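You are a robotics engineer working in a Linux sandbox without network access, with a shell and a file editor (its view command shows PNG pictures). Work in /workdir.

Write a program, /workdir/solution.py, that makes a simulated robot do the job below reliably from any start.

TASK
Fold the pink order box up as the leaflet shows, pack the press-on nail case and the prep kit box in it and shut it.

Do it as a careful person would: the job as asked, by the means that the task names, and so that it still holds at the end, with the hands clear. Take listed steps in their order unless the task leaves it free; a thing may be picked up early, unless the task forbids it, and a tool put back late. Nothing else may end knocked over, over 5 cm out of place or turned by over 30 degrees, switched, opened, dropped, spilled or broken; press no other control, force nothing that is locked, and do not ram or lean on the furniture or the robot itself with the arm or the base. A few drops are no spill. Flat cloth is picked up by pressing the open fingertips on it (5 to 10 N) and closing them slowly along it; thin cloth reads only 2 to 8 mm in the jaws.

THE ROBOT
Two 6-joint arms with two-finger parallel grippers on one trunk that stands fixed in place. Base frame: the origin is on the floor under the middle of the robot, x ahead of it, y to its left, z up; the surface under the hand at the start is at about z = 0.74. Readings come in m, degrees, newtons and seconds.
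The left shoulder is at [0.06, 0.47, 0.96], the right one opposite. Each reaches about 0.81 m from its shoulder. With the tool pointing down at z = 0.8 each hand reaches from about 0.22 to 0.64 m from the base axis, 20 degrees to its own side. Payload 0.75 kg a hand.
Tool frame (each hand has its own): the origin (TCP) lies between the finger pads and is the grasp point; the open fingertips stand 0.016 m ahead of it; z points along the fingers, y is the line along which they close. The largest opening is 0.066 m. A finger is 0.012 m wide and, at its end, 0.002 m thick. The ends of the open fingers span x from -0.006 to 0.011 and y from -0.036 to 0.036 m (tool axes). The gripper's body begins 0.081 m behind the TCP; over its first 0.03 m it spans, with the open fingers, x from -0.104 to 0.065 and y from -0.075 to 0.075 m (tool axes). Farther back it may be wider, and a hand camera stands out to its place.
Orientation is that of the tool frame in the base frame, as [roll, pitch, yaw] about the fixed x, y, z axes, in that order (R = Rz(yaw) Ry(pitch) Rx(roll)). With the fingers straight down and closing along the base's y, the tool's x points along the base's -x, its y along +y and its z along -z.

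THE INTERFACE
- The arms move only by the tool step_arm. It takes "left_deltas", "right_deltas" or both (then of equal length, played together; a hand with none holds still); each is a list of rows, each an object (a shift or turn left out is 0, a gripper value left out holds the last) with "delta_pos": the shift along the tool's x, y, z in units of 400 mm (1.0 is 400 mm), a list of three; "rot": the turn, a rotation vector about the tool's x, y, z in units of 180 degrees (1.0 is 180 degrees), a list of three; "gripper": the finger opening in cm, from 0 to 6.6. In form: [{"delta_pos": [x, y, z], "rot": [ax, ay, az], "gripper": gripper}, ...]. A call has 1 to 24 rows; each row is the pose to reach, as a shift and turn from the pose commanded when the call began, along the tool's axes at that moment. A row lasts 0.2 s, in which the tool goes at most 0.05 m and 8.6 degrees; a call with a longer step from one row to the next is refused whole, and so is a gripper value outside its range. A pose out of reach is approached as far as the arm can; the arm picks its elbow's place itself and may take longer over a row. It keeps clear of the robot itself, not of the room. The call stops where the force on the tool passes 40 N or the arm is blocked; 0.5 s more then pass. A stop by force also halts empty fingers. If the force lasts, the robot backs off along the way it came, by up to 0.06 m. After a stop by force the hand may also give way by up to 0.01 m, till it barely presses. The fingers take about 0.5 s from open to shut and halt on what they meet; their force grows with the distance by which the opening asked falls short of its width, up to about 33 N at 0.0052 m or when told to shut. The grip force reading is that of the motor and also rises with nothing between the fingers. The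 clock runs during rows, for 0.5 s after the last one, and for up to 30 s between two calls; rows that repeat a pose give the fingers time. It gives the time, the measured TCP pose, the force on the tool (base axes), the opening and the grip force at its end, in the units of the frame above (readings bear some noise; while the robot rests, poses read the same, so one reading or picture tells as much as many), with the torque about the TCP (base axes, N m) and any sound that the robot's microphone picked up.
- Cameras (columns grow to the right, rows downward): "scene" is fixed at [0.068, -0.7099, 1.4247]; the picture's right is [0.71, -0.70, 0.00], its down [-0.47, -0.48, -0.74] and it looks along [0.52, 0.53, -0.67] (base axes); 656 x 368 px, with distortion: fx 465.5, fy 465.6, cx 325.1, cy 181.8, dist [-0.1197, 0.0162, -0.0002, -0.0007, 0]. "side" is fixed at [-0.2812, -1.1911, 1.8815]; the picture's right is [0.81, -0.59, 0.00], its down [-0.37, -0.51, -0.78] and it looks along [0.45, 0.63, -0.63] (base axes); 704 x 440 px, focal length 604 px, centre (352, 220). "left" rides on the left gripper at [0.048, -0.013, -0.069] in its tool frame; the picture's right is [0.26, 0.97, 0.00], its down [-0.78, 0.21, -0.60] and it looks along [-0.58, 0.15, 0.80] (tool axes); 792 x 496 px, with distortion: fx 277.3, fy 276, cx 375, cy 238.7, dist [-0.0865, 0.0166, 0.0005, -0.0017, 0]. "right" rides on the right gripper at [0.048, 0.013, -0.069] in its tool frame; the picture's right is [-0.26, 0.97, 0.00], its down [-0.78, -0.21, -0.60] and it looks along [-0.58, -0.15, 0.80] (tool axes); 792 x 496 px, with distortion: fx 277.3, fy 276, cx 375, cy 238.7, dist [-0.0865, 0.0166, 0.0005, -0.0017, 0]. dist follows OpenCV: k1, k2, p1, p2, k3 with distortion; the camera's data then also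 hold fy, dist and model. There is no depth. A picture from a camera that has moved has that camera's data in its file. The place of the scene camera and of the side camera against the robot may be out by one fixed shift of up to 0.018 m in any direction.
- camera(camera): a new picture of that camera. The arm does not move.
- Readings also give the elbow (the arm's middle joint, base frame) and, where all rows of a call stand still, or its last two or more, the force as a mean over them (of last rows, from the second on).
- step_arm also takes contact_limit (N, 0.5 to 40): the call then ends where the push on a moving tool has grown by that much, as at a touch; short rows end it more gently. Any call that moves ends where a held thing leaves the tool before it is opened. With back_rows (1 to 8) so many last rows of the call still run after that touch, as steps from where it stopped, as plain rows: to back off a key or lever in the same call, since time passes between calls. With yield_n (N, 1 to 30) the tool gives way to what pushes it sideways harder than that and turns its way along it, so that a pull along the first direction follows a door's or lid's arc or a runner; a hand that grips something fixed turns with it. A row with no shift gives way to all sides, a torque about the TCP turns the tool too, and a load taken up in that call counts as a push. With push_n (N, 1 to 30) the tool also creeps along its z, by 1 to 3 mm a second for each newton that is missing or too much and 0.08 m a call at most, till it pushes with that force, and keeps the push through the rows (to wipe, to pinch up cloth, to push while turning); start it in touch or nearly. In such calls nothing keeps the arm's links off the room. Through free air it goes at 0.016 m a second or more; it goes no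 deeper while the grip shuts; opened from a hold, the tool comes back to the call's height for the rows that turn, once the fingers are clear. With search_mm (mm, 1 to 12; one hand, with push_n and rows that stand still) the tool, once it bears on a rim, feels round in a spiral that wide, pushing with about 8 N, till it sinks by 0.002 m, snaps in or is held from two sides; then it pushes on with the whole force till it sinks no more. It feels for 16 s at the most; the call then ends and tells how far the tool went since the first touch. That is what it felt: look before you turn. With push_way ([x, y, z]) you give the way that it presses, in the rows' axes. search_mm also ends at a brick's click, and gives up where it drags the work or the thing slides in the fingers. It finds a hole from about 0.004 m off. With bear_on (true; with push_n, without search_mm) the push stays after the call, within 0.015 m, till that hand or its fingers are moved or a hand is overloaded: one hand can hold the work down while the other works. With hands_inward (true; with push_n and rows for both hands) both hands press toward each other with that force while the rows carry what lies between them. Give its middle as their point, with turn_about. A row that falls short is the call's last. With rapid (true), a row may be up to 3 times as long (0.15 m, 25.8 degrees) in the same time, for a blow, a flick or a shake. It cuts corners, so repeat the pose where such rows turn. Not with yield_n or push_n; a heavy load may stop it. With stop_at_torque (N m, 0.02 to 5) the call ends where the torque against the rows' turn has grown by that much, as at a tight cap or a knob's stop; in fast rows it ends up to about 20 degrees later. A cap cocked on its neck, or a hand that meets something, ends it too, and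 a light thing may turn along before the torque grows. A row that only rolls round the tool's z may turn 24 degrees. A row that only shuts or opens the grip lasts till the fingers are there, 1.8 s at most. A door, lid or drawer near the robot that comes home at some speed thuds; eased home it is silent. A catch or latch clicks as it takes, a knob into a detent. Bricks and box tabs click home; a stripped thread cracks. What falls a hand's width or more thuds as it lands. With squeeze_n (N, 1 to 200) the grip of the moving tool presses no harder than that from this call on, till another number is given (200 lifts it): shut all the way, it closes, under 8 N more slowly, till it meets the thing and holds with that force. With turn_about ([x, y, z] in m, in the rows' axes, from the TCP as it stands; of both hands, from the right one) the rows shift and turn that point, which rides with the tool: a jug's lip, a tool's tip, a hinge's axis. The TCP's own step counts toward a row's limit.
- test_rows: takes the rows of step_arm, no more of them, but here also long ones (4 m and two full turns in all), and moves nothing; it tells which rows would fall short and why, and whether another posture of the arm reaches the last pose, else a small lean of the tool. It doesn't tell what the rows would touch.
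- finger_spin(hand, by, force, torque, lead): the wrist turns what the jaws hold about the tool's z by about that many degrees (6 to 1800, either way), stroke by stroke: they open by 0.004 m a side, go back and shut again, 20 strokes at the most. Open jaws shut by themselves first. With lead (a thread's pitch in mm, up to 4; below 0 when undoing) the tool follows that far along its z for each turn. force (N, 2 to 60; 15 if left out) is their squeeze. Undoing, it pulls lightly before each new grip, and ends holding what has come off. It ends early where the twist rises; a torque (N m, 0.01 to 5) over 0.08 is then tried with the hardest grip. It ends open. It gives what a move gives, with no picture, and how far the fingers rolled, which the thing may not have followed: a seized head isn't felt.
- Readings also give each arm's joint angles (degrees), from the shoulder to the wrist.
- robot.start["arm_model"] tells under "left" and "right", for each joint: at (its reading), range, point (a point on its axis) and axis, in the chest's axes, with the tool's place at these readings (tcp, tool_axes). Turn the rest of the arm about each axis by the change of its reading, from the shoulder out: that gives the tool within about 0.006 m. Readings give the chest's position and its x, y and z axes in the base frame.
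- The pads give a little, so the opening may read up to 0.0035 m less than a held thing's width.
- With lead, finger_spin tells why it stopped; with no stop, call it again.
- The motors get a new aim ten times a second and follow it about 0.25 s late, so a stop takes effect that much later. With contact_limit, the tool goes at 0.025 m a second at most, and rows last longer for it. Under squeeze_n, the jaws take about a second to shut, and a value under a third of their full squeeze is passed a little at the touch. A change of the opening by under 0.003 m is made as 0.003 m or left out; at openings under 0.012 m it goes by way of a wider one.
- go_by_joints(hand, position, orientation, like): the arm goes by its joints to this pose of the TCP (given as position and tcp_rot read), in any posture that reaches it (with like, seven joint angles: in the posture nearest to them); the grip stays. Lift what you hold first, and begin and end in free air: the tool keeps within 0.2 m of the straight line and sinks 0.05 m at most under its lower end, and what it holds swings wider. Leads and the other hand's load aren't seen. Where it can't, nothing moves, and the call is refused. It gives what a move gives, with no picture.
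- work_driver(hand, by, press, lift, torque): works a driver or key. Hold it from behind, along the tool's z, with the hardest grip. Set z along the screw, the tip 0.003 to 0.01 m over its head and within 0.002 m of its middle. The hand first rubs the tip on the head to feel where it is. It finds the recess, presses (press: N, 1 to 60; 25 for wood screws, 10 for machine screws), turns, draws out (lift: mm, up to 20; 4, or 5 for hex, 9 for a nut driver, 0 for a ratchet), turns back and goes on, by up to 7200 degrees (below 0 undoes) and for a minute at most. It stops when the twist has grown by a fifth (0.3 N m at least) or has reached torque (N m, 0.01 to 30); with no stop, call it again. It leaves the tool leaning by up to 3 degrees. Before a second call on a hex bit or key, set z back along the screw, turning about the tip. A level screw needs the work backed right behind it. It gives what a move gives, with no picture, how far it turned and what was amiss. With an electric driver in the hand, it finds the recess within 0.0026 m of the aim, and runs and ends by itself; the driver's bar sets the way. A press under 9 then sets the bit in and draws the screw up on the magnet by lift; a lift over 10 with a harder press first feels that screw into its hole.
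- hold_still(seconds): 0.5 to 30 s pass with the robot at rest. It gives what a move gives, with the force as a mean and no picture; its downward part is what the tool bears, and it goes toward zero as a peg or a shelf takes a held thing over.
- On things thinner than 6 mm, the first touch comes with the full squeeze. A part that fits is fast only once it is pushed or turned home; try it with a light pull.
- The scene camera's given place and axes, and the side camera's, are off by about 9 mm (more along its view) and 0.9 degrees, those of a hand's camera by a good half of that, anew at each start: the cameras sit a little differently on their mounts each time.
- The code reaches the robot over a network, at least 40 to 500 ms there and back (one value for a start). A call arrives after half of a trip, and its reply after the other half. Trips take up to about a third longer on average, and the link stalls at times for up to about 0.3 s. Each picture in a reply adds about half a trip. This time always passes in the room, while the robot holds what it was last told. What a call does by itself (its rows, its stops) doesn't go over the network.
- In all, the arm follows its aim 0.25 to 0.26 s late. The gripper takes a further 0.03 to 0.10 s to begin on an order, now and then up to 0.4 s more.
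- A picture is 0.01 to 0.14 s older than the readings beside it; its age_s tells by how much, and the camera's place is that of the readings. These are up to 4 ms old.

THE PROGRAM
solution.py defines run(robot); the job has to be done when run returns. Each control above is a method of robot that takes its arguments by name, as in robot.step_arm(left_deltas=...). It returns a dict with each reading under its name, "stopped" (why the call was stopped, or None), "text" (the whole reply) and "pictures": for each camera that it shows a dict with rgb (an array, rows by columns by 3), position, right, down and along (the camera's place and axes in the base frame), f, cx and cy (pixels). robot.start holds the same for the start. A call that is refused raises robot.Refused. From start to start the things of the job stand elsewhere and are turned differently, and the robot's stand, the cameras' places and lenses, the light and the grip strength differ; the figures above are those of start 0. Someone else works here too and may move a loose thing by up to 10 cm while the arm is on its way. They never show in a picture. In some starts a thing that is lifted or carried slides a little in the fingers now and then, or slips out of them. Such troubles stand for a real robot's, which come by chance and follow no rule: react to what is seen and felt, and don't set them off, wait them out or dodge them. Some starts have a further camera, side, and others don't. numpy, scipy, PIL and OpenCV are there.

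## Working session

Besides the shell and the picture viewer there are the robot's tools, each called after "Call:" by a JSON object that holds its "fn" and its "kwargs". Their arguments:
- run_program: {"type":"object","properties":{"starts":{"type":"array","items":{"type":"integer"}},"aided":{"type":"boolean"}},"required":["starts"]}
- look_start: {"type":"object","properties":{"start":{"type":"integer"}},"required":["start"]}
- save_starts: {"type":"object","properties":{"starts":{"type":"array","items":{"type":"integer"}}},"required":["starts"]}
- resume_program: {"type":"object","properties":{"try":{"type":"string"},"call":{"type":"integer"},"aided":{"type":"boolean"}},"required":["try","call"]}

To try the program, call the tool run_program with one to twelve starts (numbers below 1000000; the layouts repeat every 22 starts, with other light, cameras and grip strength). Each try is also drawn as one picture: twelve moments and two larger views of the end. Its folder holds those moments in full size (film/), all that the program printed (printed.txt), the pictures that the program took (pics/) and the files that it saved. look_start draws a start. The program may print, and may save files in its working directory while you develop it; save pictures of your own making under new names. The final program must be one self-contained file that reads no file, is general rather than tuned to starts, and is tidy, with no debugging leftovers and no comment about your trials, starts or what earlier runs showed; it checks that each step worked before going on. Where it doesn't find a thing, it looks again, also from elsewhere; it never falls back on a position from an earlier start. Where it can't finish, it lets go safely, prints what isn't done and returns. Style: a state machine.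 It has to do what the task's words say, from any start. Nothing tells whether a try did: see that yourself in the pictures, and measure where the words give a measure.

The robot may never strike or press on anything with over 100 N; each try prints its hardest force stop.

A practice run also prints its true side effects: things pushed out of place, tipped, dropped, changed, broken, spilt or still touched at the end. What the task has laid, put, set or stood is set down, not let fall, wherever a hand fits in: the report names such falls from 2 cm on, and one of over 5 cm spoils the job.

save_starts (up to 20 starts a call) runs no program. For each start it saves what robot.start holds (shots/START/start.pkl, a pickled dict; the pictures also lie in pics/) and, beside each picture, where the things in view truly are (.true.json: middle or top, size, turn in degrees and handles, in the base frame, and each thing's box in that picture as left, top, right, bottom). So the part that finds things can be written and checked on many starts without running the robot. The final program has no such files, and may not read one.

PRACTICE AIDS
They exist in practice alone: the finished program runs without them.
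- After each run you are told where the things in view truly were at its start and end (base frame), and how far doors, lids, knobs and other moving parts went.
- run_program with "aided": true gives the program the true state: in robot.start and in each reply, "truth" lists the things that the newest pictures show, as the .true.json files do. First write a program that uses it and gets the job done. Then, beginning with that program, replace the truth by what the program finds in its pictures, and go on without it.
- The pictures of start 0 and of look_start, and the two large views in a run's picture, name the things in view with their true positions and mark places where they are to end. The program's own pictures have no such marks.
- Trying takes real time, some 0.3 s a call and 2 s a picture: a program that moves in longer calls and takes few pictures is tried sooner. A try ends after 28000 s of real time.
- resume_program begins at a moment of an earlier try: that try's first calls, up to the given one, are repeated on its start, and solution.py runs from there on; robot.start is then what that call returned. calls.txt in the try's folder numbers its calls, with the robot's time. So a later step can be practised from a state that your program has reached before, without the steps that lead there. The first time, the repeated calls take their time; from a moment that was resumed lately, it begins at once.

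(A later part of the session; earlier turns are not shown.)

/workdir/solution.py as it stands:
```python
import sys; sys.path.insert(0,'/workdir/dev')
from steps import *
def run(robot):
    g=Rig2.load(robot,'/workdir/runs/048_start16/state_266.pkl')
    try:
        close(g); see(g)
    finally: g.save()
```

```bash
cd /workdir; cat src/b_vision.py; cat dev/build.py dev/vis.py dev/t1.py
```

```text
# ---------------------------------------------------------------- pictures

class View:
    """A picture, the pose of its camera in the table frame and how far that pose may be out."""

    def __init__(self, picture, slack=(9.0, 1.0)):
        self.focal = np.array([picture["f"], picture.get("fy", picture["f"])])
        self.centre = np.array([picture["cx"], picture["cy"]])
        self.distortion = picture.get("dist", np.zeros(5))
        axes = np.column_stack([picture["right"], picture["down"], picture["along"]])
        self.camera = pose(Rotation.from_matrix(axes).as_matrix(), np.array(picture["position"]) * 1000 - TABLE_TOP)
        self.slack = slack
        self.colour = cv2.GaussianBlur(np.asarray(picture["rgb"], np.float32), (0, 0), 0.6)
        self.light = self.colour.mean(2)
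        self.red = self.colour[..., 0] - self.colour[..., 1]
        self.pink = self.red / (3 * self.light + 20)

    def moved(self, camera):
        other = copy.copy(self)
        other.camera = camera
        return other

    def project(self, points):
        """Pixels of the points, and which of them lie in the picture."""
        local = apply(inverse(self.camera), points)
        x, y = np.moveaxis(local[..., :2] / np.maximum(local[..., 2:], 1e-3), -1, 0)
        k1, k2, p1, p2, k3 = self.distortion
        r2 = np.minimum(x * x + y * y, 4)
        gain = 1 + r2 * (k1 + r2 * (k2 + r2 * k3))
        pixels = np.stack([x * gain + 2 * p1 * x * y + p2 * (r2 + 2 * x * x),
                           y * gain + 2 * p2 * x * y + p1 * (r2 + 2 * y * y)], -1) * self.focal + self.centre
        inside = (pixels > 4).all(-1) & (pixels < np.array(self.light.shape[::-1]) - 5).all(-1)
        return pixels, inside & (r2 < 4) & (local[..., 2] > 15)

    def slopes(self, points, normals):
        """How far each point's pixel moves along its normal for a mm along each axis."""
        pixels = self.project(points[:, None] + np.vstack([np.zeros(3), np.eye(3) * 0.1]))[0]
        return np.einsum("pak,pk->pa", pixels[:, 1:] - pixels[:, :1], normals) / 0.1

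    @staticmethod
    def sample(image, pixels):
        pixels = np.clip(pixels, -9, 9999).astype(np.float32)
        return cv2.remap(image, pixels, None, cv2.INTER_LINEAR, borderMode=cv2.BORDER_REPLICATE)

    def plan(self, image, grid, height=0.0):
        """The image as seen from straight above on a level plane; zero where it shows nothing."""
        pixels, inside = self.project(grid.points(height))
        return (self.sample(image, pixels).T * inside.T).T


class Grid:
    """A raster on the table: columns along x, rows along y."""

    def __init__(self, centre, reach, cell):
        self.cell = cell
        self.middle = int(reach / cell)
        self.corner = np.array(centre[:2], float) - self.middle * cell
        self.shape = (2 * self.middle + 1,) * 2

    def points(self, height):
        rows, columns = np.indices(self.shape)
        return np.dstack([self.corner[0] + columns * self.cell, self.corner[1] + rows * self.cell,
                          np.full(self.shape, height)])

    def paint(self, canvas, polygon, value):
        cells = np.round((polygon[:, :2] - self.corner) / self.cell * 16).astype(np.int32)
        cv2.fillConvexPoly(canvas, cells, value, shift=4)

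    def slide(self, evidence, pattern, reach):
        """Match of the pattern with the evidence for every shift up to reach."""
        margin = int(reach / self.cell)
        padded = cv2.copyMakeBorder(evidence, *[margin] * 4, cv2.BORDER_CONSTANT, value=0)
        return cv2.matchTemplate(padded, pattern, cv2.TM_CCORR)

    def peak(self, match):
        """The best match and its shift."""
        _, best, _, cell = cv2.minMaxLoc(match)
        return best, (np.array(cell) - len(match) // 2) * self.cell


def summit(scores, steps):
    """Height and place, finer than a step, of the highest score in each row."""
    rows = np.arange(len(scores))
    best = np.clip(scores.argmax(1), 1, scores.shape[1] - 2)
    before, top, after = (scores[rows, best + k] for k in (-1, 0, 1))
    fine = np.clip((before - after) / np.minimum(before - 2 * top + after, -1e-6), -1, 1)
    return top, steps[best] + fine * (steps[1] - steps[0]) / 2


def camera_mount(view, mount, opening):
    """The hand camera's pose in the tool frame, corrected by where it sees the fingertips."""
    points, ways, signs = [], [], []
    for side in (1, -1):
        near, far, outer = (np.array([x, side * (opening / 2 + y), 16])
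                            for x, y in ((8.3, -0.44), (-1.35, -0.44), (8.3, 1.8)))
        for start, way, parts, sign in ((near, far - near, (0.2, 0.8), side),
                                        (outer, np.array([0.207, 0.415 * side, -1]), (2, 22), -side),
                                        (far, np.array([-0.35, 0.094 * side, -1]), (2, 22), side)):
            points += [start + way * part for part in np.linspace(*parts, 8)]
            ways += [way] * 8
            signs += [sign] * 8
    points = np.array(points)
    view = view.moved(mount)
    along = unit(view.project(points + 0.01 * np.array(ways))[0] - view.project(points)[0])
    normals = along[:, ::-1] * [-1, 1] * np.array(signs)[:, None]

    shifts = np.stack(np.meshgrid(*[np.arange(-10, 10.1, 0.8)] * 3), -1).reshape(-1, 3)
    pixels = view.project(points - shifts[:, None])[0]
    brightness = np.log(view.light + 15)
    contrast = view.sample(brightness, pixels + 2 * normals) - view.sample(brightness, pixels - 2 * normals)
    mount = shift(*shifts[np.clip(contrast, -0.2, 0.7).mean(1).argmax()]) @ mount
    steps = np.arange(-5, 5.01, 0.25)
    for _ in range(4):
        view = view.moved(mount)
        profile = view.sample(view.light, view.project(points)[0][:, None] + normals[:, None] * steps[:, None])
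        height, miss = summit(profile[:, 8:] - profile[:, :-8], steps[4:-4])
        slopes = -view.slopes(points, normals)
        weighted = slopes.T * (height > 15) / (1 + (miss / 0.8) ** 2)
        mount = shift(*np.linalg.solve(weighted @ slopes + 0.01 * np.eye(3), weighted @ miss)) @ mount
    return mount, (height > 15).mean()


# ---------------------------------------------------------------- seeing the box

class Outline:
    """Points along the card's cut edges and folds, and the panels as screens that hide them."""

    def __init__(self):
        names = list(PANELS)
        self.polygons, rows = [], []
        self.borders = np.tile([0.0, 0.0, -1.0], (len(names), 8, 1))
        self.moves = np.zeros((len(names), len(HINGES)), bool)
        for index, (name, panel) in enumerate(PANELS.items()):
            corners = np.array(panel.hinge + panel.corners + sum(panel.cuts, []), np.float32)
            hull = cv2.convexHull(corners)[:, 0].astype(float)
            middle = hull.mean(0)
            self.polygons.append(on_card(hull))
            for k, (start, end) in enumerate(zip(hull, np.roll(hull, 1, 0))):
                out = self.outward(start, end, middle)
                self.borders[index, k] = *out, -out @ start
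            lines = [(pair, index) for cut in panel.cuts for pair in zip(cut, cut[1:])]
            if panel.parent:
                parent = names.index(panel.parent)
                self.moves[index] = self.moves[parent]
                self.moves[index, index - 1] = True
                lines.append((panel.hinge, parent))
            for line, neighbour in lines:
                start, end = np.array(line, float)
                length = np.linalg.norm(end - start)
                for distance in np.linspace(3, length - 3, int(length / 6) + 1) if length > 12 else ():
                    rows.append((start + (end - start) * distance / length,
                                 self.outward(start, end, middle), index, neighbour))
        places, outs, self.panel, self.neighbour = map(np.array, zip(*rows))
        self.points, self.outs = on_card(places), np.c_[outs, np.zeros(len(outs))]
        self.fold = self.panel != self.neighbour
        self.fluted = ~self.fold & (np.abs(self.outs[:, 1]) > 0.3)     # these edges show the pale core

    @staticmethod
    def outward(start, end, middle):
        normal = unit((end - start)[::-1] * [1, -1])
        return normal * np.sign(normal @ (start - middle))

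    def hidden(self, frames, eye, points, chosen):
        turns, places = frames[:, :3, :3], frames[:, None, :3, 3]
        ends, start = (points - places) @ turns, (eye - places) @ turns
        part = (HALF_CARD - start[..., 2]) / (ends[..., 2] - start[..., 2] + 1e-9)
        hits = start + (ends - start) * part[..., None]
        hits[..., 2] = 1
        within = (hits @ self.borders.transpose(0, 2, 1)).max(2) < 0
        return (within & (part > 0) & ((1 - part) * np.linalg.norm(points - eye, axis=1) > 2 + self.fold[chosen])).any(0)

    def trace(self, view, frames, steps, chosen):
        """Score, at these steps across each visible edge point, how much the picture looks like that edge."""
        turns = frames[self.panel[chosen], :3, :3]
        points = np.einsum("pij,pj->pi", turns, self.points[chosen]) + frames[self.panel[chosen], :3, 3]
        eye = view.camera[:3, 3]
        pixels, inside = view.project(points)
        seen = inside & ~self.hidden(frames, eye, points, chosen)
        chosen, turns, points, pixels = chosen[seen], turns[seen], points[seen], pixels[seen]
        if not len(chosen):
            return chosen, points, pixels, pixels, np.zeros((0, len(steps)))
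        outs, faces = np.einsum("pij,pj->pi", turns, self.outs[chosen]), turns[:, :, 2]
        along = unit(view.project(points + np.cross(faces, outs))[0] - pixels)
        normals = along[:, ::-1] * [-1, 1]
        slopes = view.slopes(points, normals)
        sign = np.where((slopes * outs).sum(1) < 0, -1, 1)[:, None]
        normals, slopes = normals * sign, slopes * sign

        fold, fluted = self.fold[chosen], self.fluted[chosen]
        others = np.einsum("pij,pj->pi", frames[self.neighbour[chosen], :3, :3], self.outs[chosen])
        facing = np.sign(((eye - points) * faces).sum(1))
        crease = fold & ((others * outs).sum(1) > cos(15)) & (facing > 0)
        rim = ~fold | ((slopes * others).sum(1) < 0)
        surface = HALF_CARD * facing * (slopes * faces).sum(1)
        start = np.select([crease | fluted, fold], [surface, HALF_CARD * np.linalg.norm(slopes, axis=1)], np.abs(surface))

        def across(image, distance, origin=start):
            return view.sample(image, pixels[:, None] + normals[:, None] * (origin[:, None] + steps + distance)[..., None])

        inner, outer = across(view.pink, -3), across(view.pink, 4)
        drop = (across(view.red, -1) - across(view.red, 1)) * (inner > 0.07) * (outer < 0.05) * (across(view.light, 4) > 32)
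        flanks = np.minimum(inner, outer)
        core = 250 * (flanks - across(view.pink, 0, 0 * start)) * (flanks > 0.07)
        groove = 3 * ((across(view.light, -3) + across(view.light, 3)) / 2 - across(view.light, 0)) * (flanks > 0.07)
        scores = np.maximum.reduce([drop * rim[:, None], core * fluted[:, None], groove * crease[:, None]])
        keep = rim | crease
        return chosen[keep], points[keep], pixels[keep], normals[keep], scores[keep]


OUTLINE = Outline()
EVERY_POINT = np.arange(len(OUTLINE.points))
Fit = namedtuple("Fit", "box views support certainty")


def locate_box(views, box, reach, turn):
    """Shift and turn the box on the table to where its silhouette covers the most pink."""
    grid = Grid(box.place[:3, 3], 340 + reach, 4.0)
    plans = [view.plan((np.clip((view.pink - 0.055) / 0.02, -1, 1) * (view.light > 25)).astype(np.float32), grid)
             for view in views]
    best = (-np.inf, box)
    for yaw in np.arange(-turn, turn + 1, 3):
        turned = box.changed(place=box.place @ flat_pose(0, 0, yaw))
        polygons = [apply(frame, polygon) for frame, polygon in zip(turned.frames(), OUTLINE.polygons)]
        match = 0
        for view, plan in zip(views, plans):
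            eye, pattern = view.camera[:3, 3], np.zeros(grid.shape, np.float32)
            for polygon in polygons:
                grid.paint(pattern, eye + (polygon - eye) * eye[2] / np.maximum(eye[2] - polygon[:, 2:], 20), 1)
            match = match + grid.slide(plan, pattern, reach)
        score, move = grid.peak(match)
        if score > best[0]:
            best = (score, turned.changed(place=shift(*move) @ turned.place))
    return best[1]


def support(views, box, chosen=EVERY_POINT, blur=1.5):
    """How many of the chosen edge points the pictures bear out."""
    frames, steps = box.frames(), np.linspace(-blur, blur, 5)
    scores = [OUTLINE.trace(view, frames, steps, chosen)[4] for view in views]
    return sum(np.clip((score.max(1) - 5) / 15, 0, 1).sum() for score in scores)


def search_hinge(views, box, name, span):
    """Try one hinge at all angles within the span."""
    chosen = EVERY_POINT[OUTLINE.moves[OUTLINE.panel, HINGES.index(name)]]
    angles = np.arange(span[0], span[1] + 1, 2.5)
    scores = [support(views, box.changed({name: angle}), chosen, 2.0) - 0.03 * abs(angle - box.angles[name])
              for angle in angles]
    return box.changed({name: angles[np.argmax(scores)]})


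def refine_box(views, box, reaches, place_slack=(15, 5), hinge_slack=4.0, lifted=False):
    """Fit the box's pose and hinges, and small corrections of the cameras, to the edges nearby."""
    def spread(millimetres, degrees):
        return [millimetres] * 3 + [np.radians(degrees)] * 3

    slack = np.array(spread(*place_slack) + [np.radians(hinge_slack)] * len(HINGES)
                     + sum((spread(*view.slack) for view in views), []))
    if not lifted:
        slack[2:5] = 0.2, 0.001, 0.001
    total, first_camera = np.zeros(len(slack)), 6 + len(HINGES)
    for reach in reaches:
        frames, steps = box.frames(), np.arange(-reach, reach + 0.01, 0.5)
        lines = np.array([apply(frame, HINGE_LINES[name]) for frame, name in zip(frames[1:], HINGES)])
        axes = unit(lines[:, 1] - lines[:, 0])
        slopes, misses = [], []
        for index, view in enumerate(views):
            chosen, points, _, normals, scores = OUTLINE.trace(view, frames, steps, EVERY_POINT)
            height, miss = summit(scores, steps)
            good = (height > 9) & ((reach <= 12) | ~OUTLINE.fold[chosen])
            chosen, points, slope = chosen[good], points[good], view.slopes(points, normals)[good]
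            rows = np.zeros((len(points), len(slack)))
            rows[:, :6] = np.c_[slope, np.cross(points - box.place[:3, 3], slope)]
            rows[:, 6:first_camera] = (np.einsum("phk,pk->ph", np.cross(axes, points[:, None] - lines[:, 0]), slope)
                                       * OUTLINE.moves[OUTLINE.panel[chosen]])
            rows[:, first_camera + 6 * index:][:, :6] = -np.c_[slope, np.cross(points - view.camera[:3, 3], slope)]
            slopes.append(rows)
            misses.append(miss[good])
        slopes, misses, step = np.vstack(slopes), np.concatenate(misses), np.zeros(len(slack))
        noise = max(reach / 3, 1.5)
        for scale in (4, 2, 1, 1):
            weighted = slopes.T / (1 + ((misses - slopes @ step) / (scale * noise / 2)) ** 2) / noise ** 2
            certainty = weighted @ slopes + np.diag(slack ** -2)
            step = np.linalg.solve(certainty, weighted @ misses - total / slack ** 2)
        total += step

        def corrected(frame, change):
            return pose(rotation(change[3:6]) @ frame[:3, :3], frame[:3, 3] + change[:3])

        turned = {name: box.angles[name] + np.degrees(change) for name, change in zip(HINGES, step[6:])}
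        box = box.changed(turned, corrected(box.place, step))
        views = [view.moved(corrected(view.camera, step[first_camera + 6 * index:])) for index, view in enumerate(views)]
    box.doubt = dict(zip(HINGES, np.degrees(np.sqrt(np.diag(np.linalg.inv(certainty))[6:]))))
    return Fit(box, views, support(views, box), weighted @ slopes)
import sys,glob
def source(dev=False):
    fs=sorted(glob.glob('/workdir/src/[a-y]_*.py'))+(['/workdir/src/z_dev.py'] if dev else [])
    return ''.join(open(f).read() for f in fs)
def load():
    import types; m=types.ModuleType('sol'); sys.modules['sol']=m; open('/tmp/sol.py','w').write(source()); exec(compile(source(),'/tmp/sol.py','exec'),m.__dict__); return m
if __name__=='__main__': open('/workdir/solution.py','w').write(source())
import sys; sys.path.insert(0,'/workdir/dev')
import build,pickle,time,glob,json
build.load()
from sol import *
np.set_printoptions(precision=1,suppress=True,linewidth=200)
TN={'back wall':'back wall','front wall':'front wall','wall top':'wall top','inner wall':'inner wall','lid':'lid','lid flap':'flap'}
for s in('left','right'):
    for k in('side','front ear','back ear'): TN[f'{s} {k}']=f'{s} {k}'
    TN[f'{s} lid wing']=f'{s} wing'
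def true_box(tr,old=None):
    b=old.changed() if old else Box(np.eye(4))
    for t in tr:
        if t['name']=='pink order box': b.place=flat_pose(t['centre'][0]*1000,t['centre'][1]*1000,t['yaw']+90)
        elif 'now' in t and t['name'][15:] in TN: b.angles[TN[t['name'][15:]]]=t['now']
    return b
def overlay(view,box,sc=1):
    im=np.clip(view.colour,0,255).astype(np.uint8).copy(); st=np.arange(-4,4.01,.5)
    if sc!=1: im=cv2.resize(im,None,fx=sc,fy=sc,interpolation=cv2.INTER_CUBIC)
    ch,P,px,n,s=OUTLINE.trace(view,box.frames(),st,EVERY_POINT)
    if len(ch):
        h,m=summit(s,st)
        for p,hh,mm in zip(px,h,m): cv2.circle(im,tuple(np.round(((p+.5)*sc-.5)*16).astype(int).tolist()),16,(0,255,0) if hh>9 and abs(mm)<1.5 else (255,255,0) if hh>9 else (0,80,255),-1,cv2.LINE_AA,4)
    return im
def show(ims,cols=2,sc=1.0):
    h=max(i.shape[0] for i in ims);w=max(i.shape[1] for i in ims); W=np.zeros((h*((len(ims)+cols-1)//cols),w*cols,3),np.uint8)
    for k,i in enumerate(ims): W[k//cols*h:,k%cols*w:][:i.shape[0],:i.shape[1]]=i
    cv2.imwrite('/workdir/v.png',cv2.resize(W,None,fx=sc,fy=sc,interpolation=cv2.INTER_AREA)[...,::-1])
def mm(M): M=M.copy(); M[:3,3]=M[:3,3]*1000-TABLE_TOP; return M
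def short(n): return ''.join(w[0] for w in n.split())
from vis import *
ims=[]
base={'left side':90,'right side':90,'left front ear':90,'right front ear':90,'left back ear':85,'right back ear':85,'front wall':90,'wall top':80,'inner wall':100}
for run in('048','037','038','006'):
    for k,r,d in [e for e in pickle.load(open(f'/workdir/runs/{run}_start16/log.pkl','rb')) if e[0]=='pic' and e[2]['cam'] in('left','right') and e[2].get('M') is not None][:2]:
        v=View(r['pictures'][d['cam']],(1.0,0.3)); v.camera=mm(d['M']); b0=Box(mm(d['B']))
        if run!='006': b0.angles.update(base)
        if run=='048': b0.angles.update({'back wall':12,'flap':54,'left wing':92,'right wing':94})
        tb=true_box(r['truth'],b0); t=time.time()
        b=locate_box([v],tb.changed(place=tb.place@flat_pose(20,-15,5)),60,9); t1=time.time()-t
        f=refine_box([v],b,(12,8,5,4,3))
        print(run,'loc',(inverse(tb.place)@b.place)[:2,3],round(wrap(yaw_of(b.place)-yaw_of(tb.place)),1),'fit',(inverse(tb.place)@f.box.place)[:2,3],round(wrap(yaw_of(f.box.place)-yaw_of(tb.place)),1),round(f.support),round(t1,2),round(time.time()-t,2),' '.join(f'{short(n)}{f.box.angles[n]-tb.angles[n]:.0f}' for n in HINGES if f.box.doubt[n]<2.5))
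        ims.append(overlay(f.views[0],f.box))
show(ims[:6])
```

```bash
cd /workdir; cat dev/lib.py dev/rig.py dev/geo.py dev/dry.py dev/cam.py dev/fing.py
```

```text
import numpy as np, pickle, time
from scipy.spatial.transform import Rotation as Rot
def rpy(a): return Rot.from_euler('xyz',a,degrees=True).as_matrix()
def rv(v): return Rot.from_rotvec(v).as_matrix()
def logR(R): return Rot.from_matrix(R).as_rotvec()
def unit(v): v=np.array(v,float); return v/np.linalg.norm(v)
def T(R=None,p=None):
    M=np.eye(4)
    if R is not None: M[:3,:3]=R
    if p is not None: M[:3,3]=p
    return M
def inv(M): return T(M[:3,:3].T,-M[:3,:3].T@M[:3,3])
def toolR(z,x):
    z=unit(z); x=np.array(x,float); x=unit(x-z*(x@z)); return np.column_stack([x,np.cross(z,x),z])
def Rz(d): return rv([0,0,np.radians(d)])
def Ry(d): return rv([0,np.radians(d),0])
def Rx(d): return rv([np.radians(d),0,0])
DOWN=toolR([0,0,-1],[-1,0,0])
IDX=[0,1,3,4,5,6]
def skew(a): return np.array([[0,-a[2],a[1]],[a[2],0,-a[0]],[-a[1],a[0],0]])
class Kin:
    def __init__(s,start,side):
        m=start['arm_model'][side]
        C=T(np.array(start['chest axes']).T,start['chest position'])
        s.at=np.radians(np.array(m['at'])[IDX]); s.rng=np.radians(np.array(m['range'])[IDX])
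        s.pt=[C[:3,:3]@m['point'][i]+C[:3,3] for i in IDX]
        s.ax=[unit(C[:3,:3]@m['axis'][i]) for i in IDX]
        s.K=[skew(a) for a in s.ax]; s.K2=[k@k for k in s.K]
        s.M=C@T(Rot.from_matrix(np.array(m['tool_axes']).T).as_matrix(),m['tcp'])
    def fk(s,q,jac=False):
        R=np.eye(3);p=np.zeros(3);A=[];P=[]
        for i in range(6):
            A.append(R@s.ax[i]);P.append(R@s.pt[i]+p)
            d=q[i]-s.at[i]; r=np.eye(3)+np.sin(d)*s.K[i]+(1-np.cos(d))*s.K2[i]
            p=p+R@(s.pt[i]-r@s.pt[i]); R=R@r
        M=T(R,p)@s.M
        if not jac: return M
        A=np.array(A);P=np.array(P)
        return M,np.vstack([np.cross(A,M[:3,3]-P).T,A.T]),A,P
    def ik(s,G,q):
        q=np.array(q,float)
        for _ in range(60):
            M,J,_,_=s.fk(q,True)
            e=np.r_[G[:3,3]-M[:3,3],logR(G[:3,:3]@M[:3,:3].T)]
            if np.abs(e).max()<1e-6: break
            d=J.T@np.linalg.solve(J@J.T+1e-5*np.eye(6),e)
            q+=d*min(1,0.3/np.abs(d).max())
        return q,np.abs(e).max()
def interp(A,B,f):
    return T(A[:3,:3]@rv(logR(A[:3,:3].T@B[:3,:3])*f),A[:3,3]+(B[:3,3]-A[:3,3])*f)
def dist(A,B): return np.linalg.norm(A[:3,3]-B[:3,3]),np.degrees(np.linalg.norm(logR(A[:3,:3].T@B[:3,:3])))
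class Rig:
    def __init__(s,robot):
        s.r=robot; s.last=robot.start; s.log=[]
        s.cmd={h:s.pose(h) for h in('left','right')}
        s.kin={h:Kin(robot.start,h) for h in('left','right')} if 'arm_model' in robot.start else None
        s.log.append(('start',{k:v for k,v in robot.start.items()},None))
    def pose(s,h): return T(rpy(s.last[h+'_tcp_rot']),s.last[h+'_position'])
    def q(s,h): return np.radians(np.array(s.last[h+'_joint angles'])[IDX])
    def rows(s,paths,grip={},**kw):
        n=max(len(p) for p in paths.values())
        for a in range(0,n,24):
            args={}
            for h,p in paths.items():
                p=(list(p)+[p[-1]]*n)[:n][a:a+24]; I=inv(s.cmd[h]); R=[]
                for G in p:
                    D=I@G; row={'delta_pos':(D[:3,3]/0.4).tolist(),'rot':(logR(D[:3,:3])/np.pi).tolist()}
                    if h in grip: row['gripper']=grip[h]*100
                    R.append(row)
                args[h+'_deltas']=R; s.cmd[h]=p[-1].copy()
            s.last=s.r.step_arm(**args,**kw)
            s.log.append(('move',s.last,{h:c.copy() for h,c in s.cmd.items()}))
            if s.last['stopped']: print('STOP',s.last['stopped']); return False
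        return True
    def line(s,A,B,dp=0.03,dr=7):
        d,r=dist(A,B); n=max(1,int(np.ceil(max(d/dp,r/dr))))
        return [interp(A,B,(i+1)/n) for i in range(n)]
    def go(s,left=None,right=None,dp=0.03,dr=7,grip={},hold=0,**kw):
        P={}
        for h,G in(('left',left),('right',right)):
            if G is None: continue
            if not isinstance(G,list): G=[G]
            A=s.cmd[h];P[h]=[]
            for B in G: P[h]+=s.line(A,B,dp,dr);A=B
            P[h]+=[A]*hold
        return s.rows(P,grip,**kw)
    def pic(s,c):
        r=s.r.camera(camera=c); s.log.append(('pic',r,dict(cam=c,last=s.last))); return r
    def save(s): pickle.dump(s.log,open('log.pkl','wb'))
from lib import *
from cam import Cam
import blank, fing, os
from scipy.optimize import least_squares
np.set_printoptions(precision=1,suppress=True,linewidth=200)
TIP=np.array([0.0035,0,0.016])
HANDS=('left','right')
KP=np.array([200,265,240,50,140,10.]); FR=np.radians([.18,1.08,.53,.15,.3,.15]); BI=np.radians([0,-.52,.08,0,0,0]); LEARN=np.radians([.08,.35,.2,0,.1,0])
def ori(az,tilt,spin=0): return Rz(az)@Ry(-tilt)@DOWN@Rz(spin)
def at(p,R,y=0.0): return T(R,np.array(p,float)-R@(TIP+[0,y,0]))
PRIOR=np.r_[np.radians([.7,.7,.9,1.2,1.5,3]),np.radians([.4,.7,.4]),[.0015,.0015,.002],np.radians([.4]*3),np.radians([.25]*3),[.002]*3]
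MEAN=np.zeros(21); MEAN[6:9]=np.radians([.2,-.7,-.4])
class Arm:
    def __init__(s,start,h):
        s.h=h; s.kin=Kin(start,h); s.x=MEAN.copy(); s.C=None
        s.read(start); s.cmd=s.tcp.copy(); s.qd=s.q.copy(); s.sg=np.zeros(6)
        s.fr=np.radians([.18,1.08,.53,.15,.3,.15]); s.bias=np.radians([0,-.52,.08,0,0,0]); s.turn=s.q.copy()
    def read(s,r):
        s.tcp=T(rpy(r[s.h+'_tcp_rot']),r[s.h+'_position']); q=np.radians(np.array(r[s.h+'_joint angles'])[IDX])
        M,J,_,_=s.kin.fk(q,True); e=np.r_[s.tcp[:3,3]-M[:3,3],logR(s.tcp[:3,:3]@M[:3,:3].T)]; w=np.array([1e4]*3+[1.5e3]*3)
        s.q=q+np.linalg.lstsq(np.vstack([J*w[:,None],np.eye(6)*1e3]),np.r_[e*w,np.zeros(6)],rcond=None)[0]
        s.w=r[s.h+'_gripper_width']; s.F=np.array(r[s.h+'_contact_force'])
    def true(s,q=None,x=None):
        q=s.q if q is None else q; x=s.x if x is None else x
        M,J,A,P=s.kin.fk(q,True); g=np.zeros(6)
        lev=lambda r,a: r[0]*a[1]-r[1]*a[0]
        g[1]=x[6]*lev(P[4]-P[1],A[1])/0.4; g[2]=x[7]*lev(P[4]-P[2],A[2])/0.3; g[4]=x[8]*lev(M[:3,2],A[4])
        W=s.kin.fk(q+x[:6]+g); W[:3,3]+=W[:3,:3]@x[9:12]; R=rv(x[15:18])
        return T(R,P[1]-R@P[1]+x[18:21])@W
    def cam(s,q=None,x=None):
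        x=s.x if x is None else x; R=rv(x[12:15])
        return s.true(q,x)@T(R,TIP-R@TIP)@s.C
    def solve(s,G,q):
        q=np.array(q,float)
        for _ in range(40):
            M=s.true(q); J=s.kin.fk(q,True)[1]; e=np.r_[G[:3,3]-M[:3,3],logR(G[:3,:3]@M[:3,:3].T)]
            if np.abs(e).max()<2e-5: break
            d=J.T@np.linalg.solve(J@J.T+1e-5*np.eye(6),e); q+=d*min(1,0.3/np.abs(d).max())
        if np.abs(e).max()>2e-3 or (q<s.kin.rng[:,0]+0.02).any() or (q>s.kin.rng[:,1]-0.02).any() or q[2]<0.3: raise ValueError(f'unreachable {s.h} {np.degrees(q)} {np.abs(e).max()}')
        return q
    force=np.zeros(3); dq=np.zeros(6)
    def aim(s,G,F=np.zeros(3)):
        q=s.solve(G,s.qd); M,J,_,_=s.kin.fk(q,True); dq=J.T@np.r_[F,np.cross(M[:3,:3]@TIP,F)]/KP
        s.sg=np.clip(s.sg+(q+dq-s.qd-s.dq)/np.radians(0.08),-1,1); s.qd=q; s.dq=dq; s.force=F
        s.qc=q+dq+s.sg*s.fr+s.bias
        return s.kin.fk(s.qc)
    def learn(s,q0):
        e=(s.qd-s.q)*(np.abs(s.sg)>0.99)*((s.q-q0)*s.sg>np.radians(0.1)); e=np.clip(e,-0.02,0.02)
        s.fr=np.clip(s.fr+0.25*e*s.sg,FR-LEARN,FR+LEARN); s.bias=np.clip(s.bias+0.25*e,BI-LEARN,BI+LEARN)
    def resync(s): s.force=np.zeros(3); s.dq=np.zeros(6); s.cmd=s.tcp.copy(); s.qd=s.q.copy(); s.sg=np.clip(-s.bias/(s.fr+1e-4),-1,1)
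    def goal(s): return s.true(s.qd)
class Rig2:
    def __init__(s,robot):
        s.r=robot; s.last=robot.start; s.n=0; s.log=[]; s.arm={h:Arm(robot.start,h) for h in HANDS}; s.obs=[]; s.B=None
    def __getstate__(s): return {k:v for k,v in s.__dict__.items() if k not in('r','log')}
    def ckpt(s,name=''): pickle.dump(s,open(f'state_{s.n}.pkl','wb')); print('ckpt',name,s.n,'t',s.last.get('time_s'))
    @staticmethod
    def load(robot,path): s=pickle.load(open(path,'rb')); s.r=robot; s.log=[]; return s
    def save(s): pickle.dump(s.log,open('log.pkl','wb'))
    def rows(s,paths,grip={},free=True,**kw):
        n=max(len(p) for p in paths.values()); C={h:[s.arm[h].cmd] for h in paths}
        for i in range(n):
            new={}
            for h,p in paths.items(): G=p[min(i,len(p)-1)]; new[h]=s.arm[h].aim(*G) if isinstance(G,tuple) else s.arm[h].aim(G)
            m=int(max(max(d/0.047,r/8.2) for d,r in(dist(C[h][-1],new[h]) for h in paths)))+1
            for h in paths: A=C[h][-1]; C[h]+=[interp(A,new[h],(j+1)/m) for j in range(m)]
        n=len(C[h])-1
        for a in range(0,n,24):
            args={}
            for h in paths:
                A=s.arm[h]; I=inv(A.cmd); R=[]
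                for G in C[h][a+1:a+25]:
                    D=I@G; row={'delta_pos':(D[:3,3]/0.4).tolist(),'rot':(logR(D[:3,:3])/np.pi).tolist()}
                    if h in grip: row['gripper']=grip[h]*100
                    R.append(row)
                args[h+'_deltas']=R; A.cmd=G
            s.n+=1; s.last=s.r.step_arm(**args,**kw); q0={h:A.q for h,A in s.arm.items()}
            for A in s.arm.values(): A.read(s.last)
            s.log.append(('move',s.last,{h:(A.qd.copy(),A.sg.copy(),A.q.copy(),A.cmd.copy()) for h,A in s.arm.items()}))
            for k,v in s.last.items():
                if 'out of reach' in k: print('REACH',k[:5],v); raise SystemExit
            if s.last['stopped']:
                print('STOP',s.last['stopped'])
                for A in s.arm.values(): A.resync()
                if 'limit' in s.last['stopped'] and 'contact_limit' not in kw: raise SystemExit
                return False
            if free and a+24>=n:
                for h in paths: s.arm[h].learn(q0[h])
        return True
    def go(s,left=None,right=None,dp=0.025,dr=6,grip={},hold=0,box=True,**kw):
        P={}
        for h,G in(('left',left),('right',right)):
            if G is None: continue
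            if not isinstance(G,list): G=[G]
            A=s.arm[h].goal();Fa=s.arm[h].force;P[h]=[]
            for B in G:
                B,F=B if isinstance(B,tuple) else (B,np.zeros(3)); F=np.array(F,float)
                if box: B=s.B@B; F=s.B[:3,:3]@F
                d,r=dist(A,B); n=max(1,int(np.ceil(max(d/dp,r/dr,np.linalg.norm(F-Fa)/4)))); P[h]+=[(interp(A,B,(i+1)/n),Fa+(F-Fa)*(i+1)/n) for i in range(n)];A=B;Fa=F
            P[h]+=[(A,Fa)]*hold
        return s.rows(P,grip,**kw)
    def settle(s,*hs,tol=0.8,n=2):
        for _ in range(n):
            P={}
            for h in hs:
                if np.linalg.norm(s.err(h))>tol: A=s.arm[h]; P[h]=[A.goal()]*2; A.qd=A.q.copy()
            if P: s.rows(P)
    def pic(s,c):
        s.n+=1; r=s.r.camera(camera=c); s.log.append(('pic',r,dict(cam=c,last=s.last,M=s.arm[c].cam() if c in s.arm and s.arm[c].C is not None else None,B=s.B))); s.tr=r.get('truth'); return Cam(r['pictures'][c])
    def calib(s,h,c=None):
        A=s.arm[h]; c=c or s.pic(h)
        if A.C is None:
            A.C,inf=fing.finger_fit(c,inv(A.tcp)@c.M,A.w)
        M,inf=blank.fit(c,inv(s.B)@A.cam())
        if inf is None or inf['n']<0.5*inf['nok']: print('calib fail',h); return
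        cov=np.linalg.inv(inf['H']/1.5**2+np.eye(6))+np.diag([5e-4**2]*3+[2e-3**2]*3)
        s.obs.append((h,A.q.copy(),s.B@M,np.linalg.inv(np.linalg.cholesky(cov))))
        e0=1000*((s.B@M@inv(A.cam())@A.true())[:3,3]-A.true()[:3,3])
        def f(z):
            x=MEAN+z*PRIOR; r=[z]
            for hh,q,W,S in s.obs:
                if hh==h: D=inv(W)@A.cam(q,x); r.append(S@np.r_[D[:3,3],logR(D[:3,:3])])
            return np.concatenate(r)
        A.x=MEAN+least_squares(f,(A.x-MEAN)/PRIOR,max_nfev=4).x*PRIOR
        print('calib',h,inf['n'],inf['nok'],'innov',e0)
    def tip(s,h,y=0.0): return (inv(s.B)@s.arm[h].true()@np.r_[TIP+[0,y,0],1])[:3]
    def err(s,h): A=s.arm[h]; return 1000*(inv(s.B)[:3,:3]@((A.true()-A.goal())@np.r_[TIP,1])[:3])
    def truth(s):
        o=[]
        for t in s.last.get('truth',[]):
            if t['name']=='pink order box': o.append(f"box{np.round(1000*(inv(s.B)@np.r_[t['centre'],1])[:3]).astype(int).tolist()} y{t['yaw']} t{t['tilt']}")
            elif 'now' in t and abs(t['now'])>0.6: o.append(''.join(w[0] for w in t['name'].split()[3:])+f"={t['now']:.0f}")
        return ' '.join(sorted(o))
    def say(s,tag,h,y=0.0): print(tag,'tip',1000*s.tip(h,y),'err',s.err(h),'F',s.arm[h].F,s.truth())
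from lib import *
import cv2
from scipy.spatial import ConvexHull
HT=0.00125
def _rect(u0,u1,v0,v1): return [(u0,v0),(u1,v0),(u1,v1),(u0,v1)]
# name: (parent, hinge point, outward direction, outline) in flat mm
PAN={'base':(None,None,None,_rect(-66.7,66.7,-86.5,86.5)),
 'front':('base',(-66.7,0),(-1,0),_rect(-123.6,-66.7,-89,89)),
 'top':('front',(-123.6,0),(-1,0),_rect(-130.3,-123.6,-84.5,84.5)),
 'inner':('top',(-130.3,0),(-1,0),[(-130.3,84.5),(-186,82),(-186,-82),(-130.3,-84.5)]),
 'back':('base',(66.7,0),(1,0),_rect(66.7,123.7,-87.5,87.5)),
 'lid':('back',(123.7,0),(1,0),_rect(123.7,246.9,-82,82)),
 'flap':('lid',(246.9,0),(1,0),[(246.9,-76),(294.5,-66),(294.5,66),(246.9,76)])}
for n,s in(('L',1),('R',-1)):
    m=lambda P:[(u,v*s) for u,v in P]
    PAN['side'+n]=('base',(0,86.5*s),(0,s),m(_rect(-63.3,63.3,86.5,144)))
    for e,k in(('f',-1),('b',1)):
        PAN[e+'ear'+n]=('side'+n,(63.3*k,0),(k,0),m([(63.3*k,90.5),(122.7*k,90.5),(122.7*k,132.8),(104*k,142.3),(63.3*k,142.3)]))
    PAN['wing'+n]=('lid',(0,82*s),(0,s),m([(131.5,82),(134,94),(140,102),(158,117.5),(184,131),(222,131),(238,82)]))
def frames(ang):
    F={}
    for n,(p,h,d,o) in PAN.items():
        if p is None: F[n]=np.eye(4); continue
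        R=rv(np.cross([d[0],d[1],0],[0,0,1.])*np.radians(ang.get(n,0))); c=np.array([h[0]/1000,h[1]/1000,HT])
        F[n]=F[p]@T(R,c-R@c)
    return F
def pt(ang,n,u,v,z=0.0):
    """point given in flat mm on panel n (z from the mid plane, + = inner face)"""
    return (frames(ang)[n]@[u/1000,v/1000,HT+z/1000,1])[:3]
def _box(x0,x1,y0,y1,z0,z1): return np.array([(x,y,z) for x in(x0,x1) for y in(y0,y1) for z in(z0,z1)],float)
def hand(w,h):
    w=w*500; P={}
    for n,s in(('f+',1),('f-',-1)):
        P[n]=np.array([(x,s*(w+y),z) for z,x0,x1,y0,y1 in((16,-1.35,8.3,-.44,1.8),(-10,-10.5,13.7,2,13),(-40,-21,21,3.5,23),(-55,-27,27,4,26),(-72,-22,22,4,26)) for x in(x0,x1) for y in(y0,y1)])
    P['rail']=_box(-28,28,-76,76,-102,-72); P['house']=_box(-42,26,-26,26,-200,-100); P['dummy']=_box(-115,-42,-26,26,-140,-92)
    c=13 if h=='right' else -13; P['cam']=_box(28,64,c-13,c+13,-92,-68)
    return {k:v/1000 for k,v in P.items()}
def _samp(V,st=0.004):
    H=ConvexHull(V); out=[V]
    for a,b,c in V[H.simplices]:
        n=int(max(np.linalg.norm(b-a),np.linalg.norm(c-a))/st)+1; i,j=np.meshgrid(np.arange(n+1),np.arange(n+1)); k=i+j<=n
        out.append(a+np.outer(i[k]/n,b-a)+np.outer(j[k]/n,c-a))
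    Q=np.vstack(out); return Q[np.unique(np.round(Q/st*1.5),axis=0,return_index=True)[1]],H.equations
_c={}
def hparts(w,h):
    k=(round(w,3),h)
    if k not in _c:
        _c[k]={}
        for n,V in hand(w,h).items():
            S,E=_samp(V,0.002 if n[0]=='f' else 0.005); _c[k][n]=(np.vstack([S,V]),E)
    return _c[k]
def sd(E,P): return (P@E[:,:3].T+E[:,3]).max(1)
_pe={n:ConvexHull(np.array([(u/1000,v/1000,z) for u,v in o for z in(0,2*HT)])).equations for n,(p,h,d,o) in PAN.items()}
def clear(ang,hands,B=None,lim=0.008,skip=()):
    """hands: {h:(pose in box frame,w)}; lists pairs closer than lim (mm)"""
    F=frames(ang); out={}
    W={h:{n:(S@M[:3,:3].T+M[:3,3],E,inv(M)) for n,(S,E) in hparts(w,h).items()} for h,(M,w) in hands.items()}
    for h in W:
        for n,(S,E,I) in W[h].items():
            out[h[0]+n,'table']=S[:,2].min()
            if B is not None:
                X=S@B[:3,:3].T+B[:3,3]; out[h[0]+n,'slab']=np.hypot(np.maximum(X[:,0]-0.172,0),np.maximum(X[:,2]-0.832,0)).min()-0.02
            if S[:,2].min()>0.25: continue
            for p,Fp in F.items(): out[h[0]+n,p]=sd(_pe[p],(S-Fp[:3,3])@Fp[:3,:3]).min()
    if len(W)==2:
        for n,(S,E,I) in W['left'].items():
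            for m,(S2,E2,I2) in W['right'].items(): out['l'+n,'r'+m]=sd(E2,S@I2[:3,:3].T+I2[:3,3]).min()
    return {k:round(v*1000,1) for k,v in out.items() if v<lim and k[1] not in skip}
def draw(ang,hands,views=((0,0),(-90,0),(-90,90)),c=(0,0,0.07),sc=1000,size=(400,330),extra=()):
    polys=[]; F=frames(ang)
    for n,(p,h,d,o) in PAN.items(): polys.append((np.array([(F[n]@[u/1000,v/1000,HT,1])[:3] for u,v in o]),(230,140,160)))
    for h,(M,w) in hands.items():
        for n,V in hand(w,h).items():
            V=V@M[:3,:3].T+M[:3,3]
            for s in ConvexHull(V).simplices: polys.append((V[s],(90,160,90) if h=='left' else (90,120,200)))
    ims=[]
    for az,el in views:
        a,e=np.radians([az,el]); d=np.array([np.cos(a)*np.cos(e),np.sin(a)*np.cos(e),-np.sin(e)]) if az!=-90 else np.array([0,np.cos(e),-np.sin(e)]); r=np.array([np.sin(a),-np.cos(a),0]) if az!=-90 else np.array([1.,0,0]); dn=np.cross(d,r)
        im=np.full((size[1],size[0],3),255,np.uint8); Z=np.full(size[::-1],1e9); X,Y=np.meshgrid(np.arange(size[0]),np.arange(size[1]))
        for P,col in polys:
            Q=P-c; px=np.c_[Q@r*sc+size[0]/2,Q@dn*sc+size[1]/2]; n=unit(np.cross(P[1]-P[0],P[2]-P[0])+1e-15); m=np.zeros(size[::-1],np.uint8)
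            cv2.fillPoly(m,[np.round(px).astype(np.int32)],1); z=Q@d
            if abs(n@d)>0.05: k=np.linalg.lstsq(np.c_[px,np.ones(len(px))],z,rcond=None)[0]; D=np.clip(k[0]*X+k[1]*Y+k[2],z.min(),z.max())
            else: D=np.full(X.shape,z.min())
            if col[0]>200: cv2.polylines(m,[np.round(px).astype(np.int32)],True,2)
            k=(m>0)&(D<Z+1e-4); Z[k]=D[k]; im[k]=np.array(col)*(0.55+0.45*abs(n@unit(d+.4*dn+.3*r))); im[k&(m==2)]=(90,0,30)
        ims.append(im)
    return np.hstack(ims)
def show(rows): cv2.imwrite('/workdir/v.png',np.vstack(rows)[...,::-1])
"""dry run of solution.run: perfect tracking, reports clearances"""
import sys; sys.path.insert(0,'/workdir/dev'); sys.path.insert(0,'/workdir')
import rig,geo,steps,builtins,traceback
from rig import *
worst={}; snaps=[]
def rows(s,paths,grip={},free=True,**kw):
    n=max(len(p) for p in paths.values()); tag=[f.name+str(f.lineno) for f in traceback.extract_stack() if f.filename.endswith(('steps.py','solution.py'))]; tag='/'.join(tag)
    for h,w in grip.items(): s.arm[h].w=w
    for i in range(n):
        for h,p in paths.items():
            A=s.arm[h]
            try: A.aim(*p[min(i,len(p)-1)]); A.q=A.qd.copy()
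            except ValueError as e: worst.setdefault(tag,{})['IK',h]=-1
        if i%2==0 or i==n-1:
            hs={h:(inv(s.B)@A.true(),A.w) for h,A in s.arm.items()}
            for k,v in geo.clear(s.ang,hs,s.B,lim=0.005,skip=getattr(s,'skip',())).items():
                if k[0][1]=='f' and k[1] in('table','base'): continue
                d=worst.setdefault(tag,{}); d[k]=min(d.get(k,99),v)
    snaps.append((tag,dict(s.ang),hs)); return True
Rig2.rows=rows; Rig2.pic=lambda s,c:None; Rig2.ckpt=lambda s,n='':None; Rig2.save=lambda s:None; steps.tb=lambda *a:None; steps.angle=lambda *a:0; steps.wait=lambda *a:None
_p=print; builtins.print=lambda *a,**k:None
import solution; solution.run(None); builtins.print=_p
for t,d in worst.items(): print(t,' '.join(f'{a}:{b}={v:.0f}' for (a,b),v in d.items()))
if len(sys.argv)>1: geo.show([geo.draw(a,h) for t,a,h in snaps if any(t.endswith(x) for x in sys.argv[1:])][:4])
import numpy as np,cv2
from lib import *
class Cam:
    def __init__(s,p):
        s.rgb=p['rgb']; s.K=np.array([[p['f'],0,p['cx']],[0,p.get('fy',p['f']),p['cy']],[0,0,1.]]); s.d=np.array(p.get('dist',np.zeros(5)),float)
        s.M=T(Rot.from_matrix(np.column_stack([p['right'],p['down'],p['along']])).as_matrix(),p['position'])
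    def proj(s,P,M=None):
        M=s.M if M is None else M
        X=(np.atleast_2d(P)-M[:3,3])@M[:3,:3]; z=np.maximum(X[:,2],1e-4); x=X[:,0]/z;y=X[:,1]/z; r2=x*x+y*y
        k1,k2,p1,p2,k3=s.d; g=1+k1*r2+k2*r2*r2+k3*r2**3
        return np.c_[s.K[0,0]*(x*g+2*p1*x*y+p2*(r2+2*x*x))+s.K[0,2],s.K[1,1]*(y*g+p1*(r2+2*y*y)+2*p2*x*y)+s.K[1,2]]
    def rays(s,px):
        n=cv2.undistortPointsIter(np.array(px,float).reshape(-1,1,2),s.K,s.d,None,None,(3,50,1e-9)).reshape(-1,2); return np.c_[n,np.ones(len(n))]
    def ortho(s,B,ur,vr,res,z=0.0,M=None):
        u=np.arange(ur[0],ur[1],res);v=np.arange(vr[1],vr[0],-res)
        U,V=np.meshgrid(u,v); P=np.c_[U.ravel(),V.ravel(),np.full(U.size,z)]@B[:3,:3].T+B[:3,3]
        px=s.proj(P,M).astype(np.float32)
        return cv2.remap(s.rgb,px[:,0].reshape(U.shape),px[:,1].reshape(U.shape),cv2.INTER_CUBIC)
from cam import *
from scipy.ndimage import map_coordinates as mc, gaussian_filter as gf
FP=np.array([8.3,-1.35,-0.44,1.8,0.207,0.415,0.35,0.094])
def finger_pts(w,fp=FP):
    xa,xb,yi,yo,sa,so,sb,si=fp; P=[];D=[];S=[]
    for sg in(1,-1):
        m=np.array([1,sg,1.])
        A=np.array([xa,w*500+yi,16]);Bp=np.array([xb,w*500+yi,16]);Ao=np.array([xa,w*500+yo,16])
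        for a,d,ts,s in((A,Bp-A,np.linspace(.2,.8,8),1),(Ao,np.array([sa,so,-1]),np.linspace(2,22,8),-1),(Bp,np.array([-sb,si,-1]),np.linspace(2,22,8),1)):
            for t in ts: P.append((a+d*t)*m/1000);D.append(unit(d*m));S.append(s*sg)
    return np.array(P),np.array(D),np.array(S)
def finger_fit(c,C,w,fp=FP):
    """C: nominal camera pose in the tool frame"""
    L=np.log(gf(c.rgb.astype(float).mean(2),0.7)+15); Lin=gf(c.rgb.astype(float).mean(2),0.5)
    P,D,S=finger_pts(w,fp)
    def geo(C):
        px=c.proj(P,C); t=c.proj(P+D*1e-4,C)-px; t/=np.linalg.norm(t,axis=1)[:,None]
        return px,np.c_[t[:,1],-t[:,0]]*-S[:,None]
    g=lambda I,X:mc(I,[X[...,1],X[...,0]],order=1,mode='nearest')
    px,n=geo(C)
    J=np.stack([(c.proj(P,T(None,d)@C)-px)/1e-4 for d in np.eye(3)*1e-4],-1)
    G=np.array(np.meshgrid(*[np.arange(-10,10.1,0.8)/1000]*3)).reshape(3,-1).T
    X=px[None]+np.einsum('pij,gj->gpi',J,G)
    sc=np.clip(g(L,X+2*n)-g(L,X-2*n),-0.2,0.7).mean(1); C=T(None,G[sc.argmax()])@C
    for it in range(4):
        px,n=geo(C); s=np.arange(-5,5.01,0.25); v=g(Lin,px[:,None]+n[:,None]*s[None,:,None])
        e=v[:,8:]-v[:,:-8]; j=np.clip(e.argmax(1),1,e.shape[1]-2);I=np.arange(len(j)); a,b,cc=e[I,j-1],e[I,j],e[I,j+1]
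        r=s[4:-4][j]+0.125*np.clip((a-cc)/(a-2*b+cc-1e-9),-1,1); ok=b>15
        A=np.einsum('pij,pi->pj',J,n); wt=ok/(1+(r/0.8)**2)
        dx=np.linalg.solve(A.T@(A*wt[:,None])+1e4*np.eye(3),A.T@(wt*r)); C=T(None,dx)@C
    return C,dict(ok=ok,r=r,px=px+n*r[:,None],n=n,score=sc.max())
```

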